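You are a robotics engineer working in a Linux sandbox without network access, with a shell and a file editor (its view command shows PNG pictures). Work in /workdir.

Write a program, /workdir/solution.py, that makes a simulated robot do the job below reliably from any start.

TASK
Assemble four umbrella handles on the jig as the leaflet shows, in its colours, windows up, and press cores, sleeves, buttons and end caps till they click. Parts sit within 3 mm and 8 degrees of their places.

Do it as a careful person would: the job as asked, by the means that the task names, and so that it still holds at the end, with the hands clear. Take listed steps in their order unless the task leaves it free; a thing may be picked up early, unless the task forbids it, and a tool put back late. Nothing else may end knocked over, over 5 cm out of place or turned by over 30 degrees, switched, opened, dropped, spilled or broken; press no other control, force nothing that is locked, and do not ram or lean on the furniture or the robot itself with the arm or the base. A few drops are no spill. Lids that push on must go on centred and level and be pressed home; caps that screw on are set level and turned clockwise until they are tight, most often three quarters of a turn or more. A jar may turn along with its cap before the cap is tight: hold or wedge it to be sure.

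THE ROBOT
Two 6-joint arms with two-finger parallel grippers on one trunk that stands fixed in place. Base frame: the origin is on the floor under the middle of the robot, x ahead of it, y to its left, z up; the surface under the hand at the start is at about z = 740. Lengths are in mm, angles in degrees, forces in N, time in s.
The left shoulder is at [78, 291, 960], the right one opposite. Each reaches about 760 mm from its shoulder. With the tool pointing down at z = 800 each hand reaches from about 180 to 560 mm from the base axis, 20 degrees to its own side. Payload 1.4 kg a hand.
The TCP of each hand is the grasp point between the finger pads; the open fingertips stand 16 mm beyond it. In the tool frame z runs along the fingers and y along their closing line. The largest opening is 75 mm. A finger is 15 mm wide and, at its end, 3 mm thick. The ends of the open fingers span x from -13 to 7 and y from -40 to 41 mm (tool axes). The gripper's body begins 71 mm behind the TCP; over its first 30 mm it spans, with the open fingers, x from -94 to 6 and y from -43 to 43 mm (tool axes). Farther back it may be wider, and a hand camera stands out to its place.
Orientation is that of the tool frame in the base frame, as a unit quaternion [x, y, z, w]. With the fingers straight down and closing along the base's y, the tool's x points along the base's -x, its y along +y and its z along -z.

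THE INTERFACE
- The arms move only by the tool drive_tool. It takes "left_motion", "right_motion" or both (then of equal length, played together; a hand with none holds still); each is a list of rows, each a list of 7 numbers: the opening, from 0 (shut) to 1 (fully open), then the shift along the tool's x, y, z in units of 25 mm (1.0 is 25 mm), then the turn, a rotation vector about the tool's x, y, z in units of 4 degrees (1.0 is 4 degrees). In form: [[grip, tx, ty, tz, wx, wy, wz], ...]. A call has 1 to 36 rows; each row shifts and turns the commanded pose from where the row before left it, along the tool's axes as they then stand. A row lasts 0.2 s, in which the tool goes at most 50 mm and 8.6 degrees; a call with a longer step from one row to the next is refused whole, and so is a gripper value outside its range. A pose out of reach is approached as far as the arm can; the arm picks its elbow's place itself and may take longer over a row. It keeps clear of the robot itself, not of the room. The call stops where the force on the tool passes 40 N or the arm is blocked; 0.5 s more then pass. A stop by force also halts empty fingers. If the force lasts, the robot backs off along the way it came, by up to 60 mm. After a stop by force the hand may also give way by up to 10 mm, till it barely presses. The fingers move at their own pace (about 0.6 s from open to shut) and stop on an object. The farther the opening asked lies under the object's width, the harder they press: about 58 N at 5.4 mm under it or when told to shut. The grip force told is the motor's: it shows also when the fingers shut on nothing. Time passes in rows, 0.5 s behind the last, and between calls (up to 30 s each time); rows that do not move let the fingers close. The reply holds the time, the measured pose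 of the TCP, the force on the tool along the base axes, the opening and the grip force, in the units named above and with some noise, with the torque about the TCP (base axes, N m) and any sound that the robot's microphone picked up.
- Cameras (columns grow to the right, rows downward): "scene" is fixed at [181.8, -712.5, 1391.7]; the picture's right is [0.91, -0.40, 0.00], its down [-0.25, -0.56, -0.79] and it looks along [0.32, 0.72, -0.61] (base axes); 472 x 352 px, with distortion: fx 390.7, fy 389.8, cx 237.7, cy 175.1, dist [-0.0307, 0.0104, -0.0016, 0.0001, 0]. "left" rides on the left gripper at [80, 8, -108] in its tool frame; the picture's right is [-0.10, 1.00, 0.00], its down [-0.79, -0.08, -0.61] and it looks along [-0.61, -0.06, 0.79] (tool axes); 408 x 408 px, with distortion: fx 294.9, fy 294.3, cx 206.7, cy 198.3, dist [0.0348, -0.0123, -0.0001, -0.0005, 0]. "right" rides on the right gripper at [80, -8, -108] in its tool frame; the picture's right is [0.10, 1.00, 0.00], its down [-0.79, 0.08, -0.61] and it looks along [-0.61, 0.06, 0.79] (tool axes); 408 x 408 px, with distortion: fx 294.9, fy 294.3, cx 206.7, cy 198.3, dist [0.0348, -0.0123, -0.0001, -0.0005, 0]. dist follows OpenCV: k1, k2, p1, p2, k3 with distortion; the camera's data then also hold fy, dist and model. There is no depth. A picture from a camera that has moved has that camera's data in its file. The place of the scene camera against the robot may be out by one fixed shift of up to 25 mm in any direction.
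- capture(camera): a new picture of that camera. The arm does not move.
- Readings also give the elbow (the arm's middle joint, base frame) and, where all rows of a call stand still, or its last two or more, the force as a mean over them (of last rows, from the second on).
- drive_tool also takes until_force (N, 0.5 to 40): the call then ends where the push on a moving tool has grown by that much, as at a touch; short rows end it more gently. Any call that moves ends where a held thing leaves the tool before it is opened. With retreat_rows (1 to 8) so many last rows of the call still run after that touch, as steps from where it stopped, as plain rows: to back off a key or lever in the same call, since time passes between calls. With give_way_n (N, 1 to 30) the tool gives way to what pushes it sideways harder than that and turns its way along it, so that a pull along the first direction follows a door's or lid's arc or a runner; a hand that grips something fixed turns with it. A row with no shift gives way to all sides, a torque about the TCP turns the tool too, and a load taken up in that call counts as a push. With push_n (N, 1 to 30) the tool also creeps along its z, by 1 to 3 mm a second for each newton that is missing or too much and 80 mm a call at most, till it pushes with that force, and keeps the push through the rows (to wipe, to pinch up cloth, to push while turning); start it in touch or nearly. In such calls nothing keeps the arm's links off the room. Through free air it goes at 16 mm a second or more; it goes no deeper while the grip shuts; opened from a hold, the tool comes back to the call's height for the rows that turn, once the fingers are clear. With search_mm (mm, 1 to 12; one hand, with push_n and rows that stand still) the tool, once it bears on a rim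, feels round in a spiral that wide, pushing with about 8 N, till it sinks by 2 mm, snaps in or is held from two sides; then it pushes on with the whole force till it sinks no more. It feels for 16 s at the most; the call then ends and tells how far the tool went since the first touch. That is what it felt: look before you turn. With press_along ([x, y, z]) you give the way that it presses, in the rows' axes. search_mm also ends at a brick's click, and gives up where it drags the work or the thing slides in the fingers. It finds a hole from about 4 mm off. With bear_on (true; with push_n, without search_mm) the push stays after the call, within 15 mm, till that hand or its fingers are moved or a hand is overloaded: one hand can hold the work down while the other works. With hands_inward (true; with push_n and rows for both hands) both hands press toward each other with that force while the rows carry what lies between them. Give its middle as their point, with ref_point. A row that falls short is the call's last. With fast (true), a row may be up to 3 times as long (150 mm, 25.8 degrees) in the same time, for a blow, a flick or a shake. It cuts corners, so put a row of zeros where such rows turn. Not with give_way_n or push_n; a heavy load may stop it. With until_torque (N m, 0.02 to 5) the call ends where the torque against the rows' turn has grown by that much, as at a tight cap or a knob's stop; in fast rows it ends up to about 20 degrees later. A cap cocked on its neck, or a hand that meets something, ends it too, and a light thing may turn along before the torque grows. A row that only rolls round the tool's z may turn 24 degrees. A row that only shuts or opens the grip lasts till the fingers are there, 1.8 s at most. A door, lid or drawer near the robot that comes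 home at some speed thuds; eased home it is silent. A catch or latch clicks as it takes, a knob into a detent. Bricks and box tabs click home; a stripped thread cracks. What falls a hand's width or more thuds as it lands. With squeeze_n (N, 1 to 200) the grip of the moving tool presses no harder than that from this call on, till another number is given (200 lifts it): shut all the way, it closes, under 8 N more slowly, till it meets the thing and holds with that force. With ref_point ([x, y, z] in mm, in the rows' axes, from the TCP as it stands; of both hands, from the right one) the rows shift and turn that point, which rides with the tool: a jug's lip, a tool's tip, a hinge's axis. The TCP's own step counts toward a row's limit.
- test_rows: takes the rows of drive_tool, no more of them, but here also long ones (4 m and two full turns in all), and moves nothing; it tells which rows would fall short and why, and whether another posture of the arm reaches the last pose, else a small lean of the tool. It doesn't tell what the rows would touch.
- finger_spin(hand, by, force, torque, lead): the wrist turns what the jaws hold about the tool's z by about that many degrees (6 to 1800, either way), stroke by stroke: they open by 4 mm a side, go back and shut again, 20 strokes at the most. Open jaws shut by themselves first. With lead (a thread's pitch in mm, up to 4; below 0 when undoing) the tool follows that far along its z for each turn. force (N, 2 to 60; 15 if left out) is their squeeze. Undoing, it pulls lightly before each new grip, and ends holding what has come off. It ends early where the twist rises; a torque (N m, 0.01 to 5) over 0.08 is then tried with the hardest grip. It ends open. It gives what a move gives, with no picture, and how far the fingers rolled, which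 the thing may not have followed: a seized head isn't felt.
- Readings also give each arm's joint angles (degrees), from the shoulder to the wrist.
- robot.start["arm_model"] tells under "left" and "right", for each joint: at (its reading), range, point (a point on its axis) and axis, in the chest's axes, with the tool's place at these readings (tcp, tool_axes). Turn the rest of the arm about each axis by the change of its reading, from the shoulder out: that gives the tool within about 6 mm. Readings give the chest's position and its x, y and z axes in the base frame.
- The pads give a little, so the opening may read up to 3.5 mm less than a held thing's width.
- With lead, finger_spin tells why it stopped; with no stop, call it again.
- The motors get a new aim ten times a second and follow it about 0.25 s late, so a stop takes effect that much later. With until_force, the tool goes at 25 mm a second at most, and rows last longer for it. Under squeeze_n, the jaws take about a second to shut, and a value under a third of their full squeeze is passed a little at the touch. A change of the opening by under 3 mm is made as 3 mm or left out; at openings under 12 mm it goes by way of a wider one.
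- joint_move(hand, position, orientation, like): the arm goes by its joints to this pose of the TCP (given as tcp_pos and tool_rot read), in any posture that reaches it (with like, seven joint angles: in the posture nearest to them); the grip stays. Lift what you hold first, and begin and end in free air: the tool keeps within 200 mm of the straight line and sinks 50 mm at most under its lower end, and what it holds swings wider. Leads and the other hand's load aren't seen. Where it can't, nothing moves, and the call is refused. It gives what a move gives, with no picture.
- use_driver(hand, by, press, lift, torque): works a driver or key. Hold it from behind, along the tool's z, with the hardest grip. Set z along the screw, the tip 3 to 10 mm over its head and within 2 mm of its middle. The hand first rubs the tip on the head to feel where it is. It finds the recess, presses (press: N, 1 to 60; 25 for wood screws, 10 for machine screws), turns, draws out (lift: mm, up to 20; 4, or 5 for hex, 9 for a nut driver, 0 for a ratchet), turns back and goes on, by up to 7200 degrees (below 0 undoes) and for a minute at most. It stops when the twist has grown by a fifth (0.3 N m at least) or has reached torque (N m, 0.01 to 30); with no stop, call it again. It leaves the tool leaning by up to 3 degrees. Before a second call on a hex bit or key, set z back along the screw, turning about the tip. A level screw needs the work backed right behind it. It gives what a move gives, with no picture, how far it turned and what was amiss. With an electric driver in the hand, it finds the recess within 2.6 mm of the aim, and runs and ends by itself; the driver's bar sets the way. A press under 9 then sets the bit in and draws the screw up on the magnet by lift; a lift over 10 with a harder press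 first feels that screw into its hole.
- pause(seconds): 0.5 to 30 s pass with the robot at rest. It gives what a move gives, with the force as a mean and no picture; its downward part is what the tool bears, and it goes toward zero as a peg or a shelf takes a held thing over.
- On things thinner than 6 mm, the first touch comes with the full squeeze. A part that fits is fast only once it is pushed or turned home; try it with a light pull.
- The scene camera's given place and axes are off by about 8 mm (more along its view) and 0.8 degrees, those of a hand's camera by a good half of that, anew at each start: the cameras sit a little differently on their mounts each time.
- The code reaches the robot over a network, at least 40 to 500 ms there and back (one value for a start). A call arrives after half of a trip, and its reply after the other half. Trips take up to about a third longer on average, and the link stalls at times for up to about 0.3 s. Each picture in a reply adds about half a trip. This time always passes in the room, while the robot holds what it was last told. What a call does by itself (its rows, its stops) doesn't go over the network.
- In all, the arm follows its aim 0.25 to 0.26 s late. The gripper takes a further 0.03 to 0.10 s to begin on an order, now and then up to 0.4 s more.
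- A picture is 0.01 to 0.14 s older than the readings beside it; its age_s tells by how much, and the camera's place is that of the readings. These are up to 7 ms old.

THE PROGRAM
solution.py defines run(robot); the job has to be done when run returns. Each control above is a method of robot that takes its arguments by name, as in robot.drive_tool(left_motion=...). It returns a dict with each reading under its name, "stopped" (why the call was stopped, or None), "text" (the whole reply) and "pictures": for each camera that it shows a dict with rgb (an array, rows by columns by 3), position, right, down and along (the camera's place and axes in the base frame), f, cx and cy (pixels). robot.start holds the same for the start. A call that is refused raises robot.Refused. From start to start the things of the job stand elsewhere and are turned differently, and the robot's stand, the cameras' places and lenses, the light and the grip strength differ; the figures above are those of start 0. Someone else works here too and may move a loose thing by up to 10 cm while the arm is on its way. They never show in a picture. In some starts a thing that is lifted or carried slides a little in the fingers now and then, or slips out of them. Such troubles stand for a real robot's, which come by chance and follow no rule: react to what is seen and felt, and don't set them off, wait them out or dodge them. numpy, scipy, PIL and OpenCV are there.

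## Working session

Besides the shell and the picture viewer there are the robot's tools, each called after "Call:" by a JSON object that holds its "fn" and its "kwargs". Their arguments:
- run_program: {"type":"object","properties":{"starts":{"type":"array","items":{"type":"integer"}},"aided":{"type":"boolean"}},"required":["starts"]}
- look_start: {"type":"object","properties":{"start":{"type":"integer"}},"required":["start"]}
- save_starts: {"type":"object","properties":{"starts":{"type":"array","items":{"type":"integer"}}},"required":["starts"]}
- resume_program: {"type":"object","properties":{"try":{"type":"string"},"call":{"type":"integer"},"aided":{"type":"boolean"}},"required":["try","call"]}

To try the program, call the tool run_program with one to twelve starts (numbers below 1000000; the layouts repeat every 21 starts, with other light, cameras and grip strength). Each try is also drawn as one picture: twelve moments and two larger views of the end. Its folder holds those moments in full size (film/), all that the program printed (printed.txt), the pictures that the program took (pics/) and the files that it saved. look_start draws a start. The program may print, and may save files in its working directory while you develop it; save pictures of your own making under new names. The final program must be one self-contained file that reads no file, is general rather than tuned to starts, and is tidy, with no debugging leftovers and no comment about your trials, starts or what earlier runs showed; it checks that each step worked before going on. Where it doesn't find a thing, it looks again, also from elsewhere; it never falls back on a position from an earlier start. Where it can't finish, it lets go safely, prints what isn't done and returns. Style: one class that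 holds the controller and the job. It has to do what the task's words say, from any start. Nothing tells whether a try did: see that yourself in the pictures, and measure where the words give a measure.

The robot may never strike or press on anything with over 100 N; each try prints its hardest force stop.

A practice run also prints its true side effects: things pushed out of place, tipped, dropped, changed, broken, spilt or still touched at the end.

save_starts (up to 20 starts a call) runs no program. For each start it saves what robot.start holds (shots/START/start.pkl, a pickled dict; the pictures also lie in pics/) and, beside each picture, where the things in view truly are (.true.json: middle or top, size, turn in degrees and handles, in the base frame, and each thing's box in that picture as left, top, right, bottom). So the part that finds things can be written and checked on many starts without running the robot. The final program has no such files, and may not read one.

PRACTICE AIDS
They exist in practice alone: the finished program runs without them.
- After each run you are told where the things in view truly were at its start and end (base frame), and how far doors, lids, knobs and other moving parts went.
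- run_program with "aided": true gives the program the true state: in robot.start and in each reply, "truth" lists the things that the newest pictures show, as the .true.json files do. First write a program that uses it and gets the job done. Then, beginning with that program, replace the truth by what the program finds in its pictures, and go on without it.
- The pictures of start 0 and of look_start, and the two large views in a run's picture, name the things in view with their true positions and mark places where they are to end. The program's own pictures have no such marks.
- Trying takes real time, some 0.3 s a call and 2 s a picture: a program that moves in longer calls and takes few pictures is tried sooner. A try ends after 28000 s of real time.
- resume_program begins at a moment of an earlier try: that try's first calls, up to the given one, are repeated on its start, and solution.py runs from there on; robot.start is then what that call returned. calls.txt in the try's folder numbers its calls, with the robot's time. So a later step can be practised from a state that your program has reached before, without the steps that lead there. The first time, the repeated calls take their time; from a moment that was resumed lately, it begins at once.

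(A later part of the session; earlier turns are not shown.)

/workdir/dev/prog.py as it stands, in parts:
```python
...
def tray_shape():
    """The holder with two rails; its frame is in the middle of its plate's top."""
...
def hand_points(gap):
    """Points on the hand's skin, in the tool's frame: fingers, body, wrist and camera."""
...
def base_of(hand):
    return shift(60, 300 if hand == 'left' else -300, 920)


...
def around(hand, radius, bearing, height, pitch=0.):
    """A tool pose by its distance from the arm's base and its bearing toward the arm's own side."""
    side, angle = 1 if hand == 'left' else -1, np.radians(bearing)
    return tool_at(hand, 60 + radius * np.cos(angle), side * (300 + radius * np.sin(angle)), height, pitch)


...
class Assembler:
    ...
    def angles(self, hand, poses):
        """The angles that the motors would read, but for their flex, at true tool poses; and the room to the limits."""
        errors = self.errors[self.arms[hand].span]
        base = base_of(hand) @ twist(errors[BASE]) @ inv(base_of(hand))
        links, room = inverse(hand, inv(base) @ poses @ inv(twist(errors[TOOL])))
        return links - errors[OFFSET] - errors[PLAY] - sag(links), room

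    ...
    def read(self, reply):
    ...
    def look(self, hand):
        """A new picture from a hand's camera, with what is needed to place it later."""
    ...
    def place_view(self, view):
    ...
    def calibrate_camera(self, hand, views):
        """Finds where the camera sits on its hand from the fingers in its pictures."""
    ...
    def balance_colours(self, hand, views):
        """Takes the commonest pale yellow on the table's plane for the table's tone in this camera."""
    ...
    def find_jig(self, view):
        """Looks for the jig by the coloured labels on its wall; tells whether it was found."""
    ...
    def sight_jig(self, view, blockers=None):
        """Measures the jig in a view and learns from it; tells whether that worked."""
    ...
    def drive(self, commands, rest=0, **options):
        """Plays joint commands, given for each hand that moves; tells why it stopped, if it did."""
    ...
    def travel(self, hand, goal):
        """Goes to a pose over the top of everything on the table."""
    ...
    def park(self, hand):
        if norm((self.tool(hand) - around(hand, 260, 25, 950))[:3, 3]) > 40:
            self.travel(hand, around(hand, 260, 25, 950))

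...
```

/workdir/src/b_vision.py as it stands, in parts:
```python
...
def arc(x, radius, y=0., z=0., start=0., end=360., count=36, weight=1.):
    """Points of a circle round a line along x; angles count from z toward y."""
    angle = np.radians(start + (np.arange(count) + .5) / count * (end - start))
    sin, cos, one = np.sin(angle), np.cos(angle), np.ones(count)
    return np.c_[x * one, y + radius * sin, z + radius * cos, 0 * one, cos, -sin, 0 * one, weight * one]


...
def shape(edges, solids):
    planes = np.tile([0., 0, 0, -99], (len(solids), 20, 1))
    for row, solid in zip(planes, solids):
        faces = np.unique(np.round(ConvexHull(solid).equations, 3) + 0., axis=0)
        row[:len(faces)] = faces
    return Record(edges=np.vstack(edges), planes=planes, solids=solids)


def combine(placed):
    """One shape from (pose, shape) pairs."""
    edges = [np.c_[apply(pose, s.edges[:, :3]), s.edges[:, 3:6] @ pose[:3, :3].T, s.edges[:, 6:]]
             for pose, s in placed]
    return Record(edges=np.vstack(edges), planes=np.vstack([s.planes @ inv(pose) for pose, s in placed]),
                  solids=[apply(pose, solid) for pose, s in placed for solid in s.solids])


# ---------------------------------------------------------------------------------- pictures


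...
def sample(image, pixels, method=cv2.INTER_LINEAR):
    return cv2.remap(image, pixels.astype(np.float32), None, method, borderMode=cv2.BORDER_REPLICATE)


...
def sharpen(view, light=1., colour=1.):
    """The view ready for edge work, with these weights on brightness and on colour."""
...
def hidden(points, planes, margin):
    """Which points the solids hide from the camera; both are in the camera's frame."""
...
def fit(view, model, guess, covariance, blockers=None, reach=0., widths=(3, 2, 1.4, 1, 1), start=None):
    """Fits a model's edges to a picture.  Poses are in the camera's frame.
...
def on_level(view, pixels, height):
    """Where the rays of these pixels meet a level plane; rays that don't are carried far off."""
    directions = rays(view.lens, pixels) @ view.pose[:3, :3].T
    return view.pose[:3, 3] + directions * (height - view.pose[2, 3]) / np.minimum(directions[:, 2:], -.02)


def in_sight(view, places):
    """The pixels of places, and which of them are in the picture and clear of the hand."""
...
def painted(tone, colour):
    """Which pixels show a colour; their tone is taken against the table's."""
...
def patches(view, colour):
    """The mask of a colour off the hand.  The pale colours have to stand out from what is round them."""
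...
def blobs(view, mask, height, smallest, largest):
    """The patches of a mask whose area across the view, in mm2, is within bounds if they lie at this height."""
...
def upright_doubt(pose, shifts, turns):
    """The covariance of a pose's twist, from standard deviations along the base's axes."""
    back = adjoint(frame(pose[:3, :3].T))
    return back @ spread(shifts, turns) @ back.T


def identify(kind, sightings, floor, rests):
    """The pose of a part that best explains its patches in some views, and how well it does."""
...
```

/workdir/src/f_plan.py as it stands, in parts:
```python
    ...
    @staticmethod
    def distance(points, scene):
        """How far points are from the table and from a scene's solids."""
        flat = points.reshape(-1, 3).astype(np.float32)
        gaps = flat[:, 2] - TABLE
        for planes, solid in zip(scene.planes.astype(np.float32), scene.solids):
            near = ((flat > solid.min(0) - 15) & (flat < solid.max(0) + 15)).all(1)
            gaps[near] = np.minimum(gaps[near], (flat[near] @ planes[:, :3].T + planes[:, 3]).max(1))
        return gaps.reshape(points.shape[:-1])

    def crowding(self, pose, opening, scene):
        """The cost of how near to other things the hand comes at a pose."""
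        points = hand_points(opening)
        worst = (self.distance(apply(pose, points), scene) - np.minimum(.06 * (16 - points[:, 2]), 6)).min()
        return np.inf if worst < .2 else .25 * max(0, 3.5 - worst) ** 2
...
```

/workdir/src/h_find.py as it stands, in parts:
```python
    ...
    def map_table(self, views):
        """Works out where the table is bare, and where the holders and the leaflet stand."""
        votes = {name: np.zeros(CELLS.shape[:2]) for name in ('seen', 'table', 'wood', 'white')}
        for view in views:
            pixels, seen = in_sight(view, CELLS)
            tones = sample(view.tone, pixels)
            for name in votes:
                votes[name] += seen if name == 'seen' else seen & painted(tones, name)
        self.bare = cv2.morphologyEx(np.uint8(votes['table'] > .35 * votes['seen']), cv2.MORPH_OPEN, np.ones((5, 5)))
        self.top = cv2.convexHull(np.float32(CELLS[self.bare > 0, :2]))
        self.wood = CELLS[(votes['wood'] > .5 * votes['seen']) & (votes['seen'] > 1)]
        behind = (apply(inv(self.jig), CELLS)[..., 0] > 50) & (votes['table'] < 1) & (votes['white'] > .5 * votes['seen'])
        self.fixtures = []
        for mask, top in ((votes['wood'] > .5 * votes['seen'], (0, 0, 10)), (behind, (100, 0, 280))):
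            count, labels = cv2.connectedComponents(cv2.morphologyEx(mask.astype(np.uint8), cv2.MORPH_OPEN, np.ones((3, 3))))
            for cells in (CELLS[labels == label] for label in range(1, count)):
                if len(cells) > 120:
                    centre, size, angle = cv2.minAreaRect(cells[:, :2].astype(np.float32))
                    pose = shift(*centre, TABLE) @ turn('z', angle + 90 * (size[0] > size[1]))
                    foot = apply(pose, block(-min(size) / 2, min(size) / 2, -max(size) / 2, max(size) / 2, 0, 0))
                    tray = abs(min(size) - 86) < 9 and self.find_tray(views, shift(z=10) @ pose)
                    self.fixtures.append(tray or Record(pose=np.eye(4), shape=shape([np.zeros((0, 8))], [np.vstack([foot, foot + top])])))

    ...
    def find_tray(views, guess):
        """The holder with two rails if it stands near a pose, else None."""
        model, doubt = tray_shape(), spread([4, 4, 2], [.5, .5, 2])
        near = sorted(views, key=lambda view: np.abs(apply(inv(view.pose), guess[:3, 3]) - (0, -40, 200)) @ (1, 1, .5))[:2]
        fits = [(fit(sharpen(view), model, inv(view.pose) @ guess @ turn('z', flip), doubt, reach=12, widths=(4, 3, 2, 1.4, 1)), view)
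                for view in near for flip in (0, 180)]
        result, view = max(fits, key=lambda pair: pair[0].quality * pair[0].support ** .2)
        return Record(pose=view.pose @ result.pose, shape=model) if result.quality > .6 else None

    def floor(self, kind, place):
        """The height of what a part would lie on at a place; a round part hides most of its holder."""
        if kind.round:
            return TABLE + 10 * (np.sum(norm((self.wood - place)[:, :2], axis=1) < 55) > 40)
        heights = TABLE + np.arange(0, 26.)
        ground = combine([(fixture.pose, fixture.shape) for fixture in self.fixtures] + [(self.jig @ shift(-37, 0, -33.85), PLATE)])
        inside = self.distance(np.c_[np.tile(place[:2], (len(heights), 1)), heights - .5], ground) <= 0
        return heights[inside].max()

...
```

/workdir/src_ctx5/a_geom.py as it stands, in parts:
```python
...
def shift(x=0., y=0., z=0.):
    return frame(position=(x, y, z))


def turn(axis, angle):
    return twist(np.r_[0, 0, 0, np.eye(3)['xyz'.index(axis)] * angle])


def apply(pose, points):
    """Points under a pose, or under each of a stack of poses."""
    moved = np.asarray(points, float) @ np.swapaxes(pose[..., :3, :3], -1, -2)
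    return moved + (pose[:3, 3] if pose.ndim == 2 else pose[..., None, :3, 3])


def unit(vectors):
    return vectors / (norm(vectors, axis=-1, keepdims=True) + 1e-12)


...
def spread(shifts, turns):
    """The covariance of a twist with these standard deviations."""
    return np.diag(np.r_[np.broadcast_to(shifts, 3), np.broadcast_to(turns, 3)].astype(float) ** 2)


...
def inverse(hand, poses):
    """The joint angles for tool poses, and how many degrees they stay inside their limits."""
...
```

```bash
cd /workdir && cat > src/f_find.py <<'E'

    # ------------------------------------------------------------------------------ finding things

    def loose(self, kind=None, colour=None):
        return [thing for thing in self.things
                if thing.slot is None and kind in (None, thing.kind.name) and colour in (None, thing.colour)]

    def forget(self, things):
        self.things = [thing for thing in self.things if not any(thing is other for other in things)]

    def wanted(self, kind, colour):
        """How many parts of a kind and colour are neither on the jig nor known to lie anywhere."""
        return kind.colours.count(colour) - sum(thing.kind is kind and thing.colour == colour for thing in self.things)

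    def surroundings(self, skip=None):
        """Everything known to stand on the table, but one thing."""
        return combine([(thing.pose, thing.kind.shape) for thing in self.loose() if thing is not skip]
                       + [(fixture.pose, fixture.shape) for fixture in self.fixtures] + [(self.jig, self.work)])

    def sweep(self):
        """Pictures of the whole table from both hands, each time from other places."""
        views, swing = [], (0, 10, -9, 19)[self.sweeps % 4]
        self.sweeps += 1
        for hand, arm in self.arms.items():
            arm.opening = 75.
            self.park(hand)
        for radius, bearing, height, pitch, roll in SWEEP:
            self.drive({hand: [(inverse(hand, around(hand, radius, bearing + swing, height, pitch, roll))[0], 1.)] for hand in HANDS}, 1)
            views += [self.look(hand) for hand in HANDS]
        return views

    def viewpoints(self, place, count, hands=HANDS, skip=None):
        """A hand, and tool poses from which its camera sees a place from near by and from different sides."""
        scene, options = self.surroundings(skip), []
        poses = np.array([shift(*place) @ rotation @ shift(10 + .1 * back, 0, -105 - back) for rotation in OUTLOOKS for back in (0, 30)])
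        poses = poses[apply(poses, hand_points(75))[..., 2].min(1) > SAFE_HEIGHT - 8]
        for hand in hands:
            lines = (poses @ self.arms[hand].camera)[:, :3, 3] - place
            costs = self.awkwardness(hand, poses) / 2 + ((np.degrees(np.arccos(unit(lines)[:, 2])) - 30) / 20) ** 2
            costs += norm(lines, axis=1) / 40 + self.chance.uniform(0, .6, len(poses))
            for depth in (0, 6):
                costs += 5 * hidden(lines, scene.planes @ shift(*place + (0, 0, 3 - depth)), -.5)
            chosen, total = [], 0
            for _ in range(count):
                best = np.argmin(costs)
                chosen, total = chosen + [poses[best]] * int(np.isfinite(costs[best])), total + costs[best]
                costs += 8 * np.exp(-(norm(unit(lines) - unit(lines[best]), axis=1) / .4) ** 2)
            options.append((total, hand, chosen))
        return min(options, key=lambda option: option[0])[1:]

    def look_at(self, place, count=1, hands=HANDS, skip=None):
        hand, poses = self.viewpoints(place, count, hands, skip)
        self.make_room(hand)
        self.arms[hand].opening, views = 75., []
        for pose in poses:
            self.travel(hand, pose)
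            views.append(self.look(hand))
        return views

    def calibrate(self, views):
        """Calibrates cameras and arms on the fingers and the jig; gives the further views that it took."""
        more = []
        for hand, side in zip(HANDS, (1, -1)):
            own = [view for view in views if view.hand == hand]
            self.calibrate_camera(hand, own[:7])
            self.balance_colours(hand, own)
            found = False
            for x, y, z in ((-15, 60, 0), (-15, -30, 0), (-50, 30, -30), (0, 110, 10), (-10, 0, 60), (-90, 0, 0), (60, 60, 0)):
                if found and z > 50:
                    break
                for view in self.look_at(apply(self.jig, (x, side * y, z)), 2 if z == -30 else 1, [hand]):
                    found = self.sight_jig(view) or True if found else self.find_jig(view)
                    more.append(view)
            if not found and not any(self.find_jig(view) for view in own[::-1]):
                raise RuntimeError('the jig is not to be seen')
        return more

    def survey(self):
        """Finds all the parts that are not yet on the jig."""
        views = self.sweep()
        if self.sweeps == 1:
            views += self.calibrate(views)
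        for x, y in ((45, 110), (45, 0), (45, -110), (-25, -80), (-25, 80)):
            views += self.look_at(apply(self.jig, (x, y, -32)))
        for view in views:
            self.place_view(view)
        self.take_stock(views)

    def take_stock(self, views):
        self.forget(self.loose())
        self.map_table(views)
        for kind in sorted(self.kinds.values(), key=lambda kind: -kind.area[1] - 1000 * kind.round):
            for colour in dict.fromkeys(kind.colours):
                self.things += self.spot(views, kind, colour, self.wanted(kind, colour), .3)

    def inspect(self, thing):
        """Looks closely at where a thing should be; gives it as it lies there or near by, or None."""
        self.forget([thing])
        views = self.look_at(thing.pose[:3, 3], 2)
        for fixture in self.fixtures:
            if views and len(fixture.shape.edges) and (np.abs(apply(inv(fixture.pose), thing.pose[:3, 3])) < (65, 145, 30)).all():
                fixture.pose = (self.find_tray(views[:1], fixture.pose) or fixture).pose
        found = self.spot(views, thing.kind, thing.colour, 1, .55, thing.pose[:3, 3])
        self.things += found
        if not found:
            self.blanks.append(thing)
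        return found[0] if found else None

    def map_table(self, views):
        """Works out where the table is bare, and where the holders and the leaflet stand."""
        votes = {name: np.zeros(CELLS.shape[:2]) for name in ('seen', 'table', 'wood', 'white')}
        for view in views:
            pixels, seen = in_sight(view, CELLS)
            tones = sample(view.tone, pixels)
            for name in votes:
                votes[name] += seen if name == 'seen' else seen & painted(tones, name)
        self.bare = cv2.morphologyEx(np.uint8(votes['table'] > .35 * votes['seen']), cv2.MORPH_OPEN, np.ones((5, 5)))
        self.top = cv2.convexHull(np.float32(CELLS[self.bare > 0, :2]))
        wood = (votes['wood'] > .5 * votes['seen']) & (votes['seen'] > 1)
        behind = (apply(inv(self.jig), CELLS)[..., 0] > 50) & (votes['table'] < 1) & (votes['white'] > .5 * votes['seen'])
        self.wood, self.fixtures = CELLS[wood], []
        for mask, rise in ((wood, (0, 0, 10)), (behind, (100, 0, 280))):
            count, labels = cv2.connectedComponents(cv2.morphologyEx(np.uint8(mask), cv2.MORPH_OPEN, np.ones((3, 3))))
            for cells in (CELLS[labels == label, :2] for label in range(1, count)):
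                if len(cells) > 120:
                    centre, size, angle = cv2.minAreaRect(np.float32(cells))
                    pose = shift(*centre, TABLE + 10) @ turn('z', angle + 90 * (size[0] > size[1]))
                    foot = np.insert(cv2.convexHull(np.float32(cells))[:, 0], 2, TABLE, axis=1)
                    foot = foot if len(foot) < 9 else np.insert(cv2.boxPoints((centre, size, angle)), 2, TABLE, axis=1)
                    tray = abs(min(size) - 86) < 9 and self.find_tray(views, pose)
                    self.fixtures.append(tray or Record(pose=np.eye(4), shape=plain([np.vstack([foot, foot + rise])])))

    @staticmethod
    def find_tray(views, guess):
        """The holder with two rails if it stands near a pose, else None."""
        model, doubt = tray_shape(), spread([4, 4, 2], [.5, .5, 2])
        near = sorted(views, key=lambda view: np.abs(apply(inv(view.pose), guess[:3, 3]) - (0, -40, 200)) @ (1, 1, .5))[:2]
        fits = [(fit(sharpen(view), model, inv(view.pose) @ guess @ turn('z', flip), doubt, reach=12, widths=(4, 3, 2, 1.4, 1)), view)
                for view in near for flip in (0, 180)]
        result, view = max(fits, key=lambda pair: pair[0].quality * pair[0].support ** .2)
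        return Record(pose=view.pose @ result.pose, shape=model) if result.quality > .6 else None

    def floor(self, kind, place):
        """The height of what a part would lie on at a place; a round part hides most of its holder."""
        if kind.round:
            return TABLE + 10 * (np.sum(norm((self.wood - place)[:, :2], axis=1) < 55) > 40)
        heights = TABLE + np.arange(0, 26.)
        ground = combine([(fixture.pose, fixture.shape) for fixture in self.fixtures] + [(self.jig, PLATE)])
        return heights[distance(np.c_[np.tile(place[:2], (len(heights), 1)), heights - .5], ground) <= 0].max()

    def spot(self, views, kind, colour, count, least, near=None):
        """Up to so many parts of a kind and colour that these views show with at least some score, the likeliest first."""
        scene, masks, groups, things = self.surroundings(), [patches(view, colour) for view in views] * (count > 0), [], []
        level, size = apply(kind.rests[0], kind.middle)[2], np.sqrt(kind.area[1])

        def exposed(view, place):
            points = apply(inv(view.pose), [place + (0, 0, 4)])
            return in_sight(view, place)[1] and not hidden(points, scene.planes @ view.pose, -1)[0]

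        def votes(group):
            place = group[0].place
            return len(group) - sum(exposed(view, place) and not cv2.getRectSubPix(np.uint8(mask), (17, 17), in_sight(view, place)[0]).any()
                                    for view, mask in zip(views, masks))

        found = [blob for view, mask in zip(views, masks) for blob in blobs(view, mask, TABLE + 5 + level, *kind.area)]
        for blob in sorted(found, key=lambda blob: blob.range):
            blob.floor = self.floor(kind, blob.place)
            blob.place = on_level(blob.view, blob.pixel, blob.floor + level)[0]
            inside = cv2.pointPolygonTest(self.top, tuple(blob.place[:2]), True) > 4
            if inside and (near is None or norm(blob.place - near) < 130) and exposed(blob.view, blob.place):
                group = next((group for group in groups if norm(group[0].place - blob.place) < 9 + size / 4), None)
                if group is None:
                    groups.append([blob])
                elif all(other.view is not blob.view for other in group):
                    group.append(blob)
        for vote, group in sorted(((votes(group), group) for group in groups), key=lambda pair: -pair[0])[:2 * count + 5]:
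            if vote > 0:
                score, pose = identify(kind, group[:3], group[0].floor, kind.rests + kind.leaning * int(group[0].floor > TABLE + 9))
                score += .025 * min(vote - 3, 2) - (0 if near is None else min(norm((pose[:3, 3] - near)[:2]) / 200, .2))
                score -= .15 * sum(near is None and blank.kind is kind and norm((blank.pose - pose)[:3, 3]) < 15 for blank in self.blanks)
                things.append(Record(kind=kind, colour=colour, pose=pose, slot=None, score=score,
                                     doubt=upright_doubt(pose, (4, 4, 2.5), (2, 2, 4))))
        chosen = []
        for thing in sorted(things, key=lambda thing: -thing.score):
            if thing.score > least and all(norm((thing.pose - other.pose)[:3, 3]) > .7 * size for other in chosen):
                chosen.append(thing)
        return chosen[:count]
E
rm src/h_find.py src/f_plan.py
cat > src/g_plan.py <<'E'

    # ------------------------------------------------------------------------------ choosing grasps

    def seat(self, kind, slot, back=0.):
        return self.jig @ shift(y=PEGS[slot]) @ shift(*(kind.seat - back * kind.way))

    @staticmethod
    def crowding(pose, opening, scene):
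        """The cost of how near to other things the hand comes at a pose and on its way down to it."""
        points = hand_points(opening)
        gaps = distance(apply(pose, points) + [[(0, 0, 0)], [(0, 0, 12)], [(0, 0, 26)]], scene)
        worst = (gaps - np.minimum(.06 * (16 - points[:, 2]), 6)).min()
        return np.inf if worst < .2 else .25 * max(0, 3.5 - worst) ** 2

    def awkwardness(self, hand, poses):
        """The cost of tool poses for an arm: near its limits, near the trunk, or leaning sideways."""
        room = np.minimum(self.angles(hand, poses)[1], self.angles(hand, shift(z=45) @ poses)[1] + 4)
        camera, body = poses @ (80, 0, -108, 1), poses @ (-38, 0, -53, 1)
        gaps = [norm(np.maximum(centre[..., [0, 2]] - TRUNK_EDGE, 0), axis=-1) - radius for centre, radius in ((camera, 29), (body, 77))]
        gap = np.min(gaps + [norm(camera[..., :2] - base_of(hand)[:2, 3], axis=-1) - 87], axis=0)
        cost = (np.maximum(14 - room, 0) / 8) ** 2 + (np.maximum(30 - gap, 0) / 10) ** 2 + (poses[..., 2, 1] / .33) ** 2
        low = np.minimum(poses[..., 2, :] @ (100, 0, -116, 1), poses[..., 2, :] @ (-94, 0, -68, 1)) < TABLE + 5
        return np.where((room < 1) | (gap < 8) | low | (poses[..., 2, 2] > -.4), np.inf, cost)

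    def distrust(self, poses):
        """The cost of tool poses that are like those of grasps which came to nothing."""
        cost = np.zeros(len(poses))
        for failure in self.failures:
            apart = (poses - failure)[:, :3] / (.4, .4, .4, 15)
            cost += 8 * np.exp(-(apart ** 2).sum((1, 2)))
        return cost

    def plan(self, thing, targets, extra=0., final=False):
        """The cheapest grasp that takes a thing to one of the target poses, or None."""
        kind, scene = thing.kind, self.surroundings(thing)
        numbers = np.flatnonzero(kind.final == final)
        options = []
        for hand, symmetry in product(HANDS, kind.symmetries):
            start = thing.pose @ symmetry
            poses = start @ kind.grasps[numbers]
            costs = kind.costs[numbers] + self.awkwardness(hand, poses) + self.distrust(poses)
            usable = numbers[np.isfinite(costs)]
            costs = costs[np.isfinite(costs)] + self.awkwardness(hand, targets[:, None] @ kind.grasps[usable]) + np.reshape(extra, (-1, 1))
            for column, number in enumerate(usable):
                options += [Record(cost=costs[row, column], hand=hand, symmetry=symmetry, start=start, target=targets[row],
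                                   grasp=kind.grasps[number], width=kind.widths[number])
                            for row in np.argsort(costs[:, column])[:2] if np.isfinite(costs[row, column])]
        best = None
        for option in sorted(options, key=lambda option: option.cost)[:2500]:
            if best and option.cost > best.cost:
                break
            cost, option.opening = min((self.crowding(option.start @ option.grasp, option.width + play, scene) + (14 - play) / 5,
                                        option.width + play) for play in (14, 8))
            if np.isfinite(cost):
                raised = shift(z=4 if final else 0) @ option.target @ option.grasp
                option.cost += cost + self.crowding(raised, option.width + 8, scene)
                if np.isfinite(option.cost) and (best is None or option.cost < best.cost):
                    best = option
        return best

    def in_the_way(self, place, margin=0.):
        """Whether a place is where the handles will be."""
        x, y, _ = apply(inv(self.jig), place)
        return -122 - margin < x < 10 and abs(y) < 160 + margin

    def stopovers(self, thing, slot):
        """Poses on the bare table in which to put a thing down, with what it costs to take it on to the jig from each."""
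        kind, scene = thing.kind, self.surroundings(thing)
        room = 3 * cv2.distanceTransform(np.pad(self.bare, 1), cv2.DIST_L2, 3)[1:-1, 1:-1]
        need = 26 + .45 * np.sqrt(kind.area[1])
        ring = need * np.vstack([arc(0, radius, count=12)[:, [1, 2, 0]] for radius in (.3, .65, 1)])
        places = [place for place in CELLS[::9, ::9][room[::9, ::9] > .7 * need]
                  if not self.in_the_way(place, need - 15) and distance(place + ring, scene).min() > 4]
        poses = np.array([shift(*place[:2], TABLE) @ turn('z', yaw) @ kind.rests[0] for place in places for yaw in range(-90, 91, 15)])
        grasps, onward = kind.grasps[kind.final], np.full(len(poses), np.inf)
        for hand in HANDS:
            costs = kind.costs[kind.final] + self.awkwardness(hand, self.seat(kind, slot, kind.short) @ grasps)
            for number in np.argsort(costs)[:8]:
                onward = np.minimum(onward, costs[number] + self.awkwardness(hand, poses @ grasps[number]))
        best = np.argsort(onward + self.chance.uniform(0, 1.5, len(poses)))[:250]
        poses, onward = poses[best], np.minimum(onward[best], 30)
        return (np.array([pose @ tilt for tilt, _ in kind.tilts for pose in poses]),
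                np.concatenate([onward + cost for _, cost in kind.tilts]))
E
python - <<'E'
import re
s=open('/workdir/src/b_vision.py').read()
s=s.replace('''def combine(placed):''','''def plain(solids):
    return shape([np.zeros((0, 8))], solids)


def combine(placed):''')
s=s.replace('''# ---------------------------------------------------------------------------------- pictures
''','''def distance(points, scene):
    """How far points are from the table and from a scene's solids."""
    flat = points.reshape(-1, 3).astype(np.float32)
    gaps = flat[:, 2] - TABLE
    close = (scene.bounds[:, 0] < flat.max(0) + 15).all(1) & (scene.bounds[:, 1] > flat.min(0) - 15).all(1)
    for planes, (low, high) in zip(scene.planes[close].astype(np.float32), scene.bounds[close]):
        near = ((flat > low - 15) & (flat < high + 15)).all(1)
        gaps[near] = np.minimum(gaps[near], (flat[near] @ planes[:, :3].T + planes[:, 3]).max(1))
    return gaps.reshape(points.shape[:-1])


# ---------------------------------------------------------------------------------- pictures
''')
open('/workdir/src/b_vision.py','w').write(s)
s=open('/workdir/src/a_geom.py').read()
print('combine' in s)
E
grep -n "def combine" -B3 -A8 src/*.py | head -30
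```

```text
False
src/b_vision.py-57-    return shape([np.zeros((0, 8))], solids)
src/b_vision.py-58-
src/b_vision.py-59-
src/b_vision.py:60:def combine(placed):
src/b_vision.py-61-    """One shape from (pose, shape) pairs."""
src/b_vision.py-62-    edges = [np.c_[apply(pose, s.edges[:, :3]), s.edges[:, 3:6] @ pose[:3, :3].T, s.edges[:, 6:]]
src/b_vision.py-63-             for pose, s in placed]
src/b_vision.py-64-    return Record(edges=np.vstack(edges), planes=np.vstack([s.planes @ inv(pose) for pose, s in placed]),
src/b_vision.py-65-                  solids=[apply(pose, solid) for pose, s in placed for solid in s.solids])
src/b_vision.py-66-
src/b_vision.py-67-
src/b_vision.py-68-def distance(points, scene):
```

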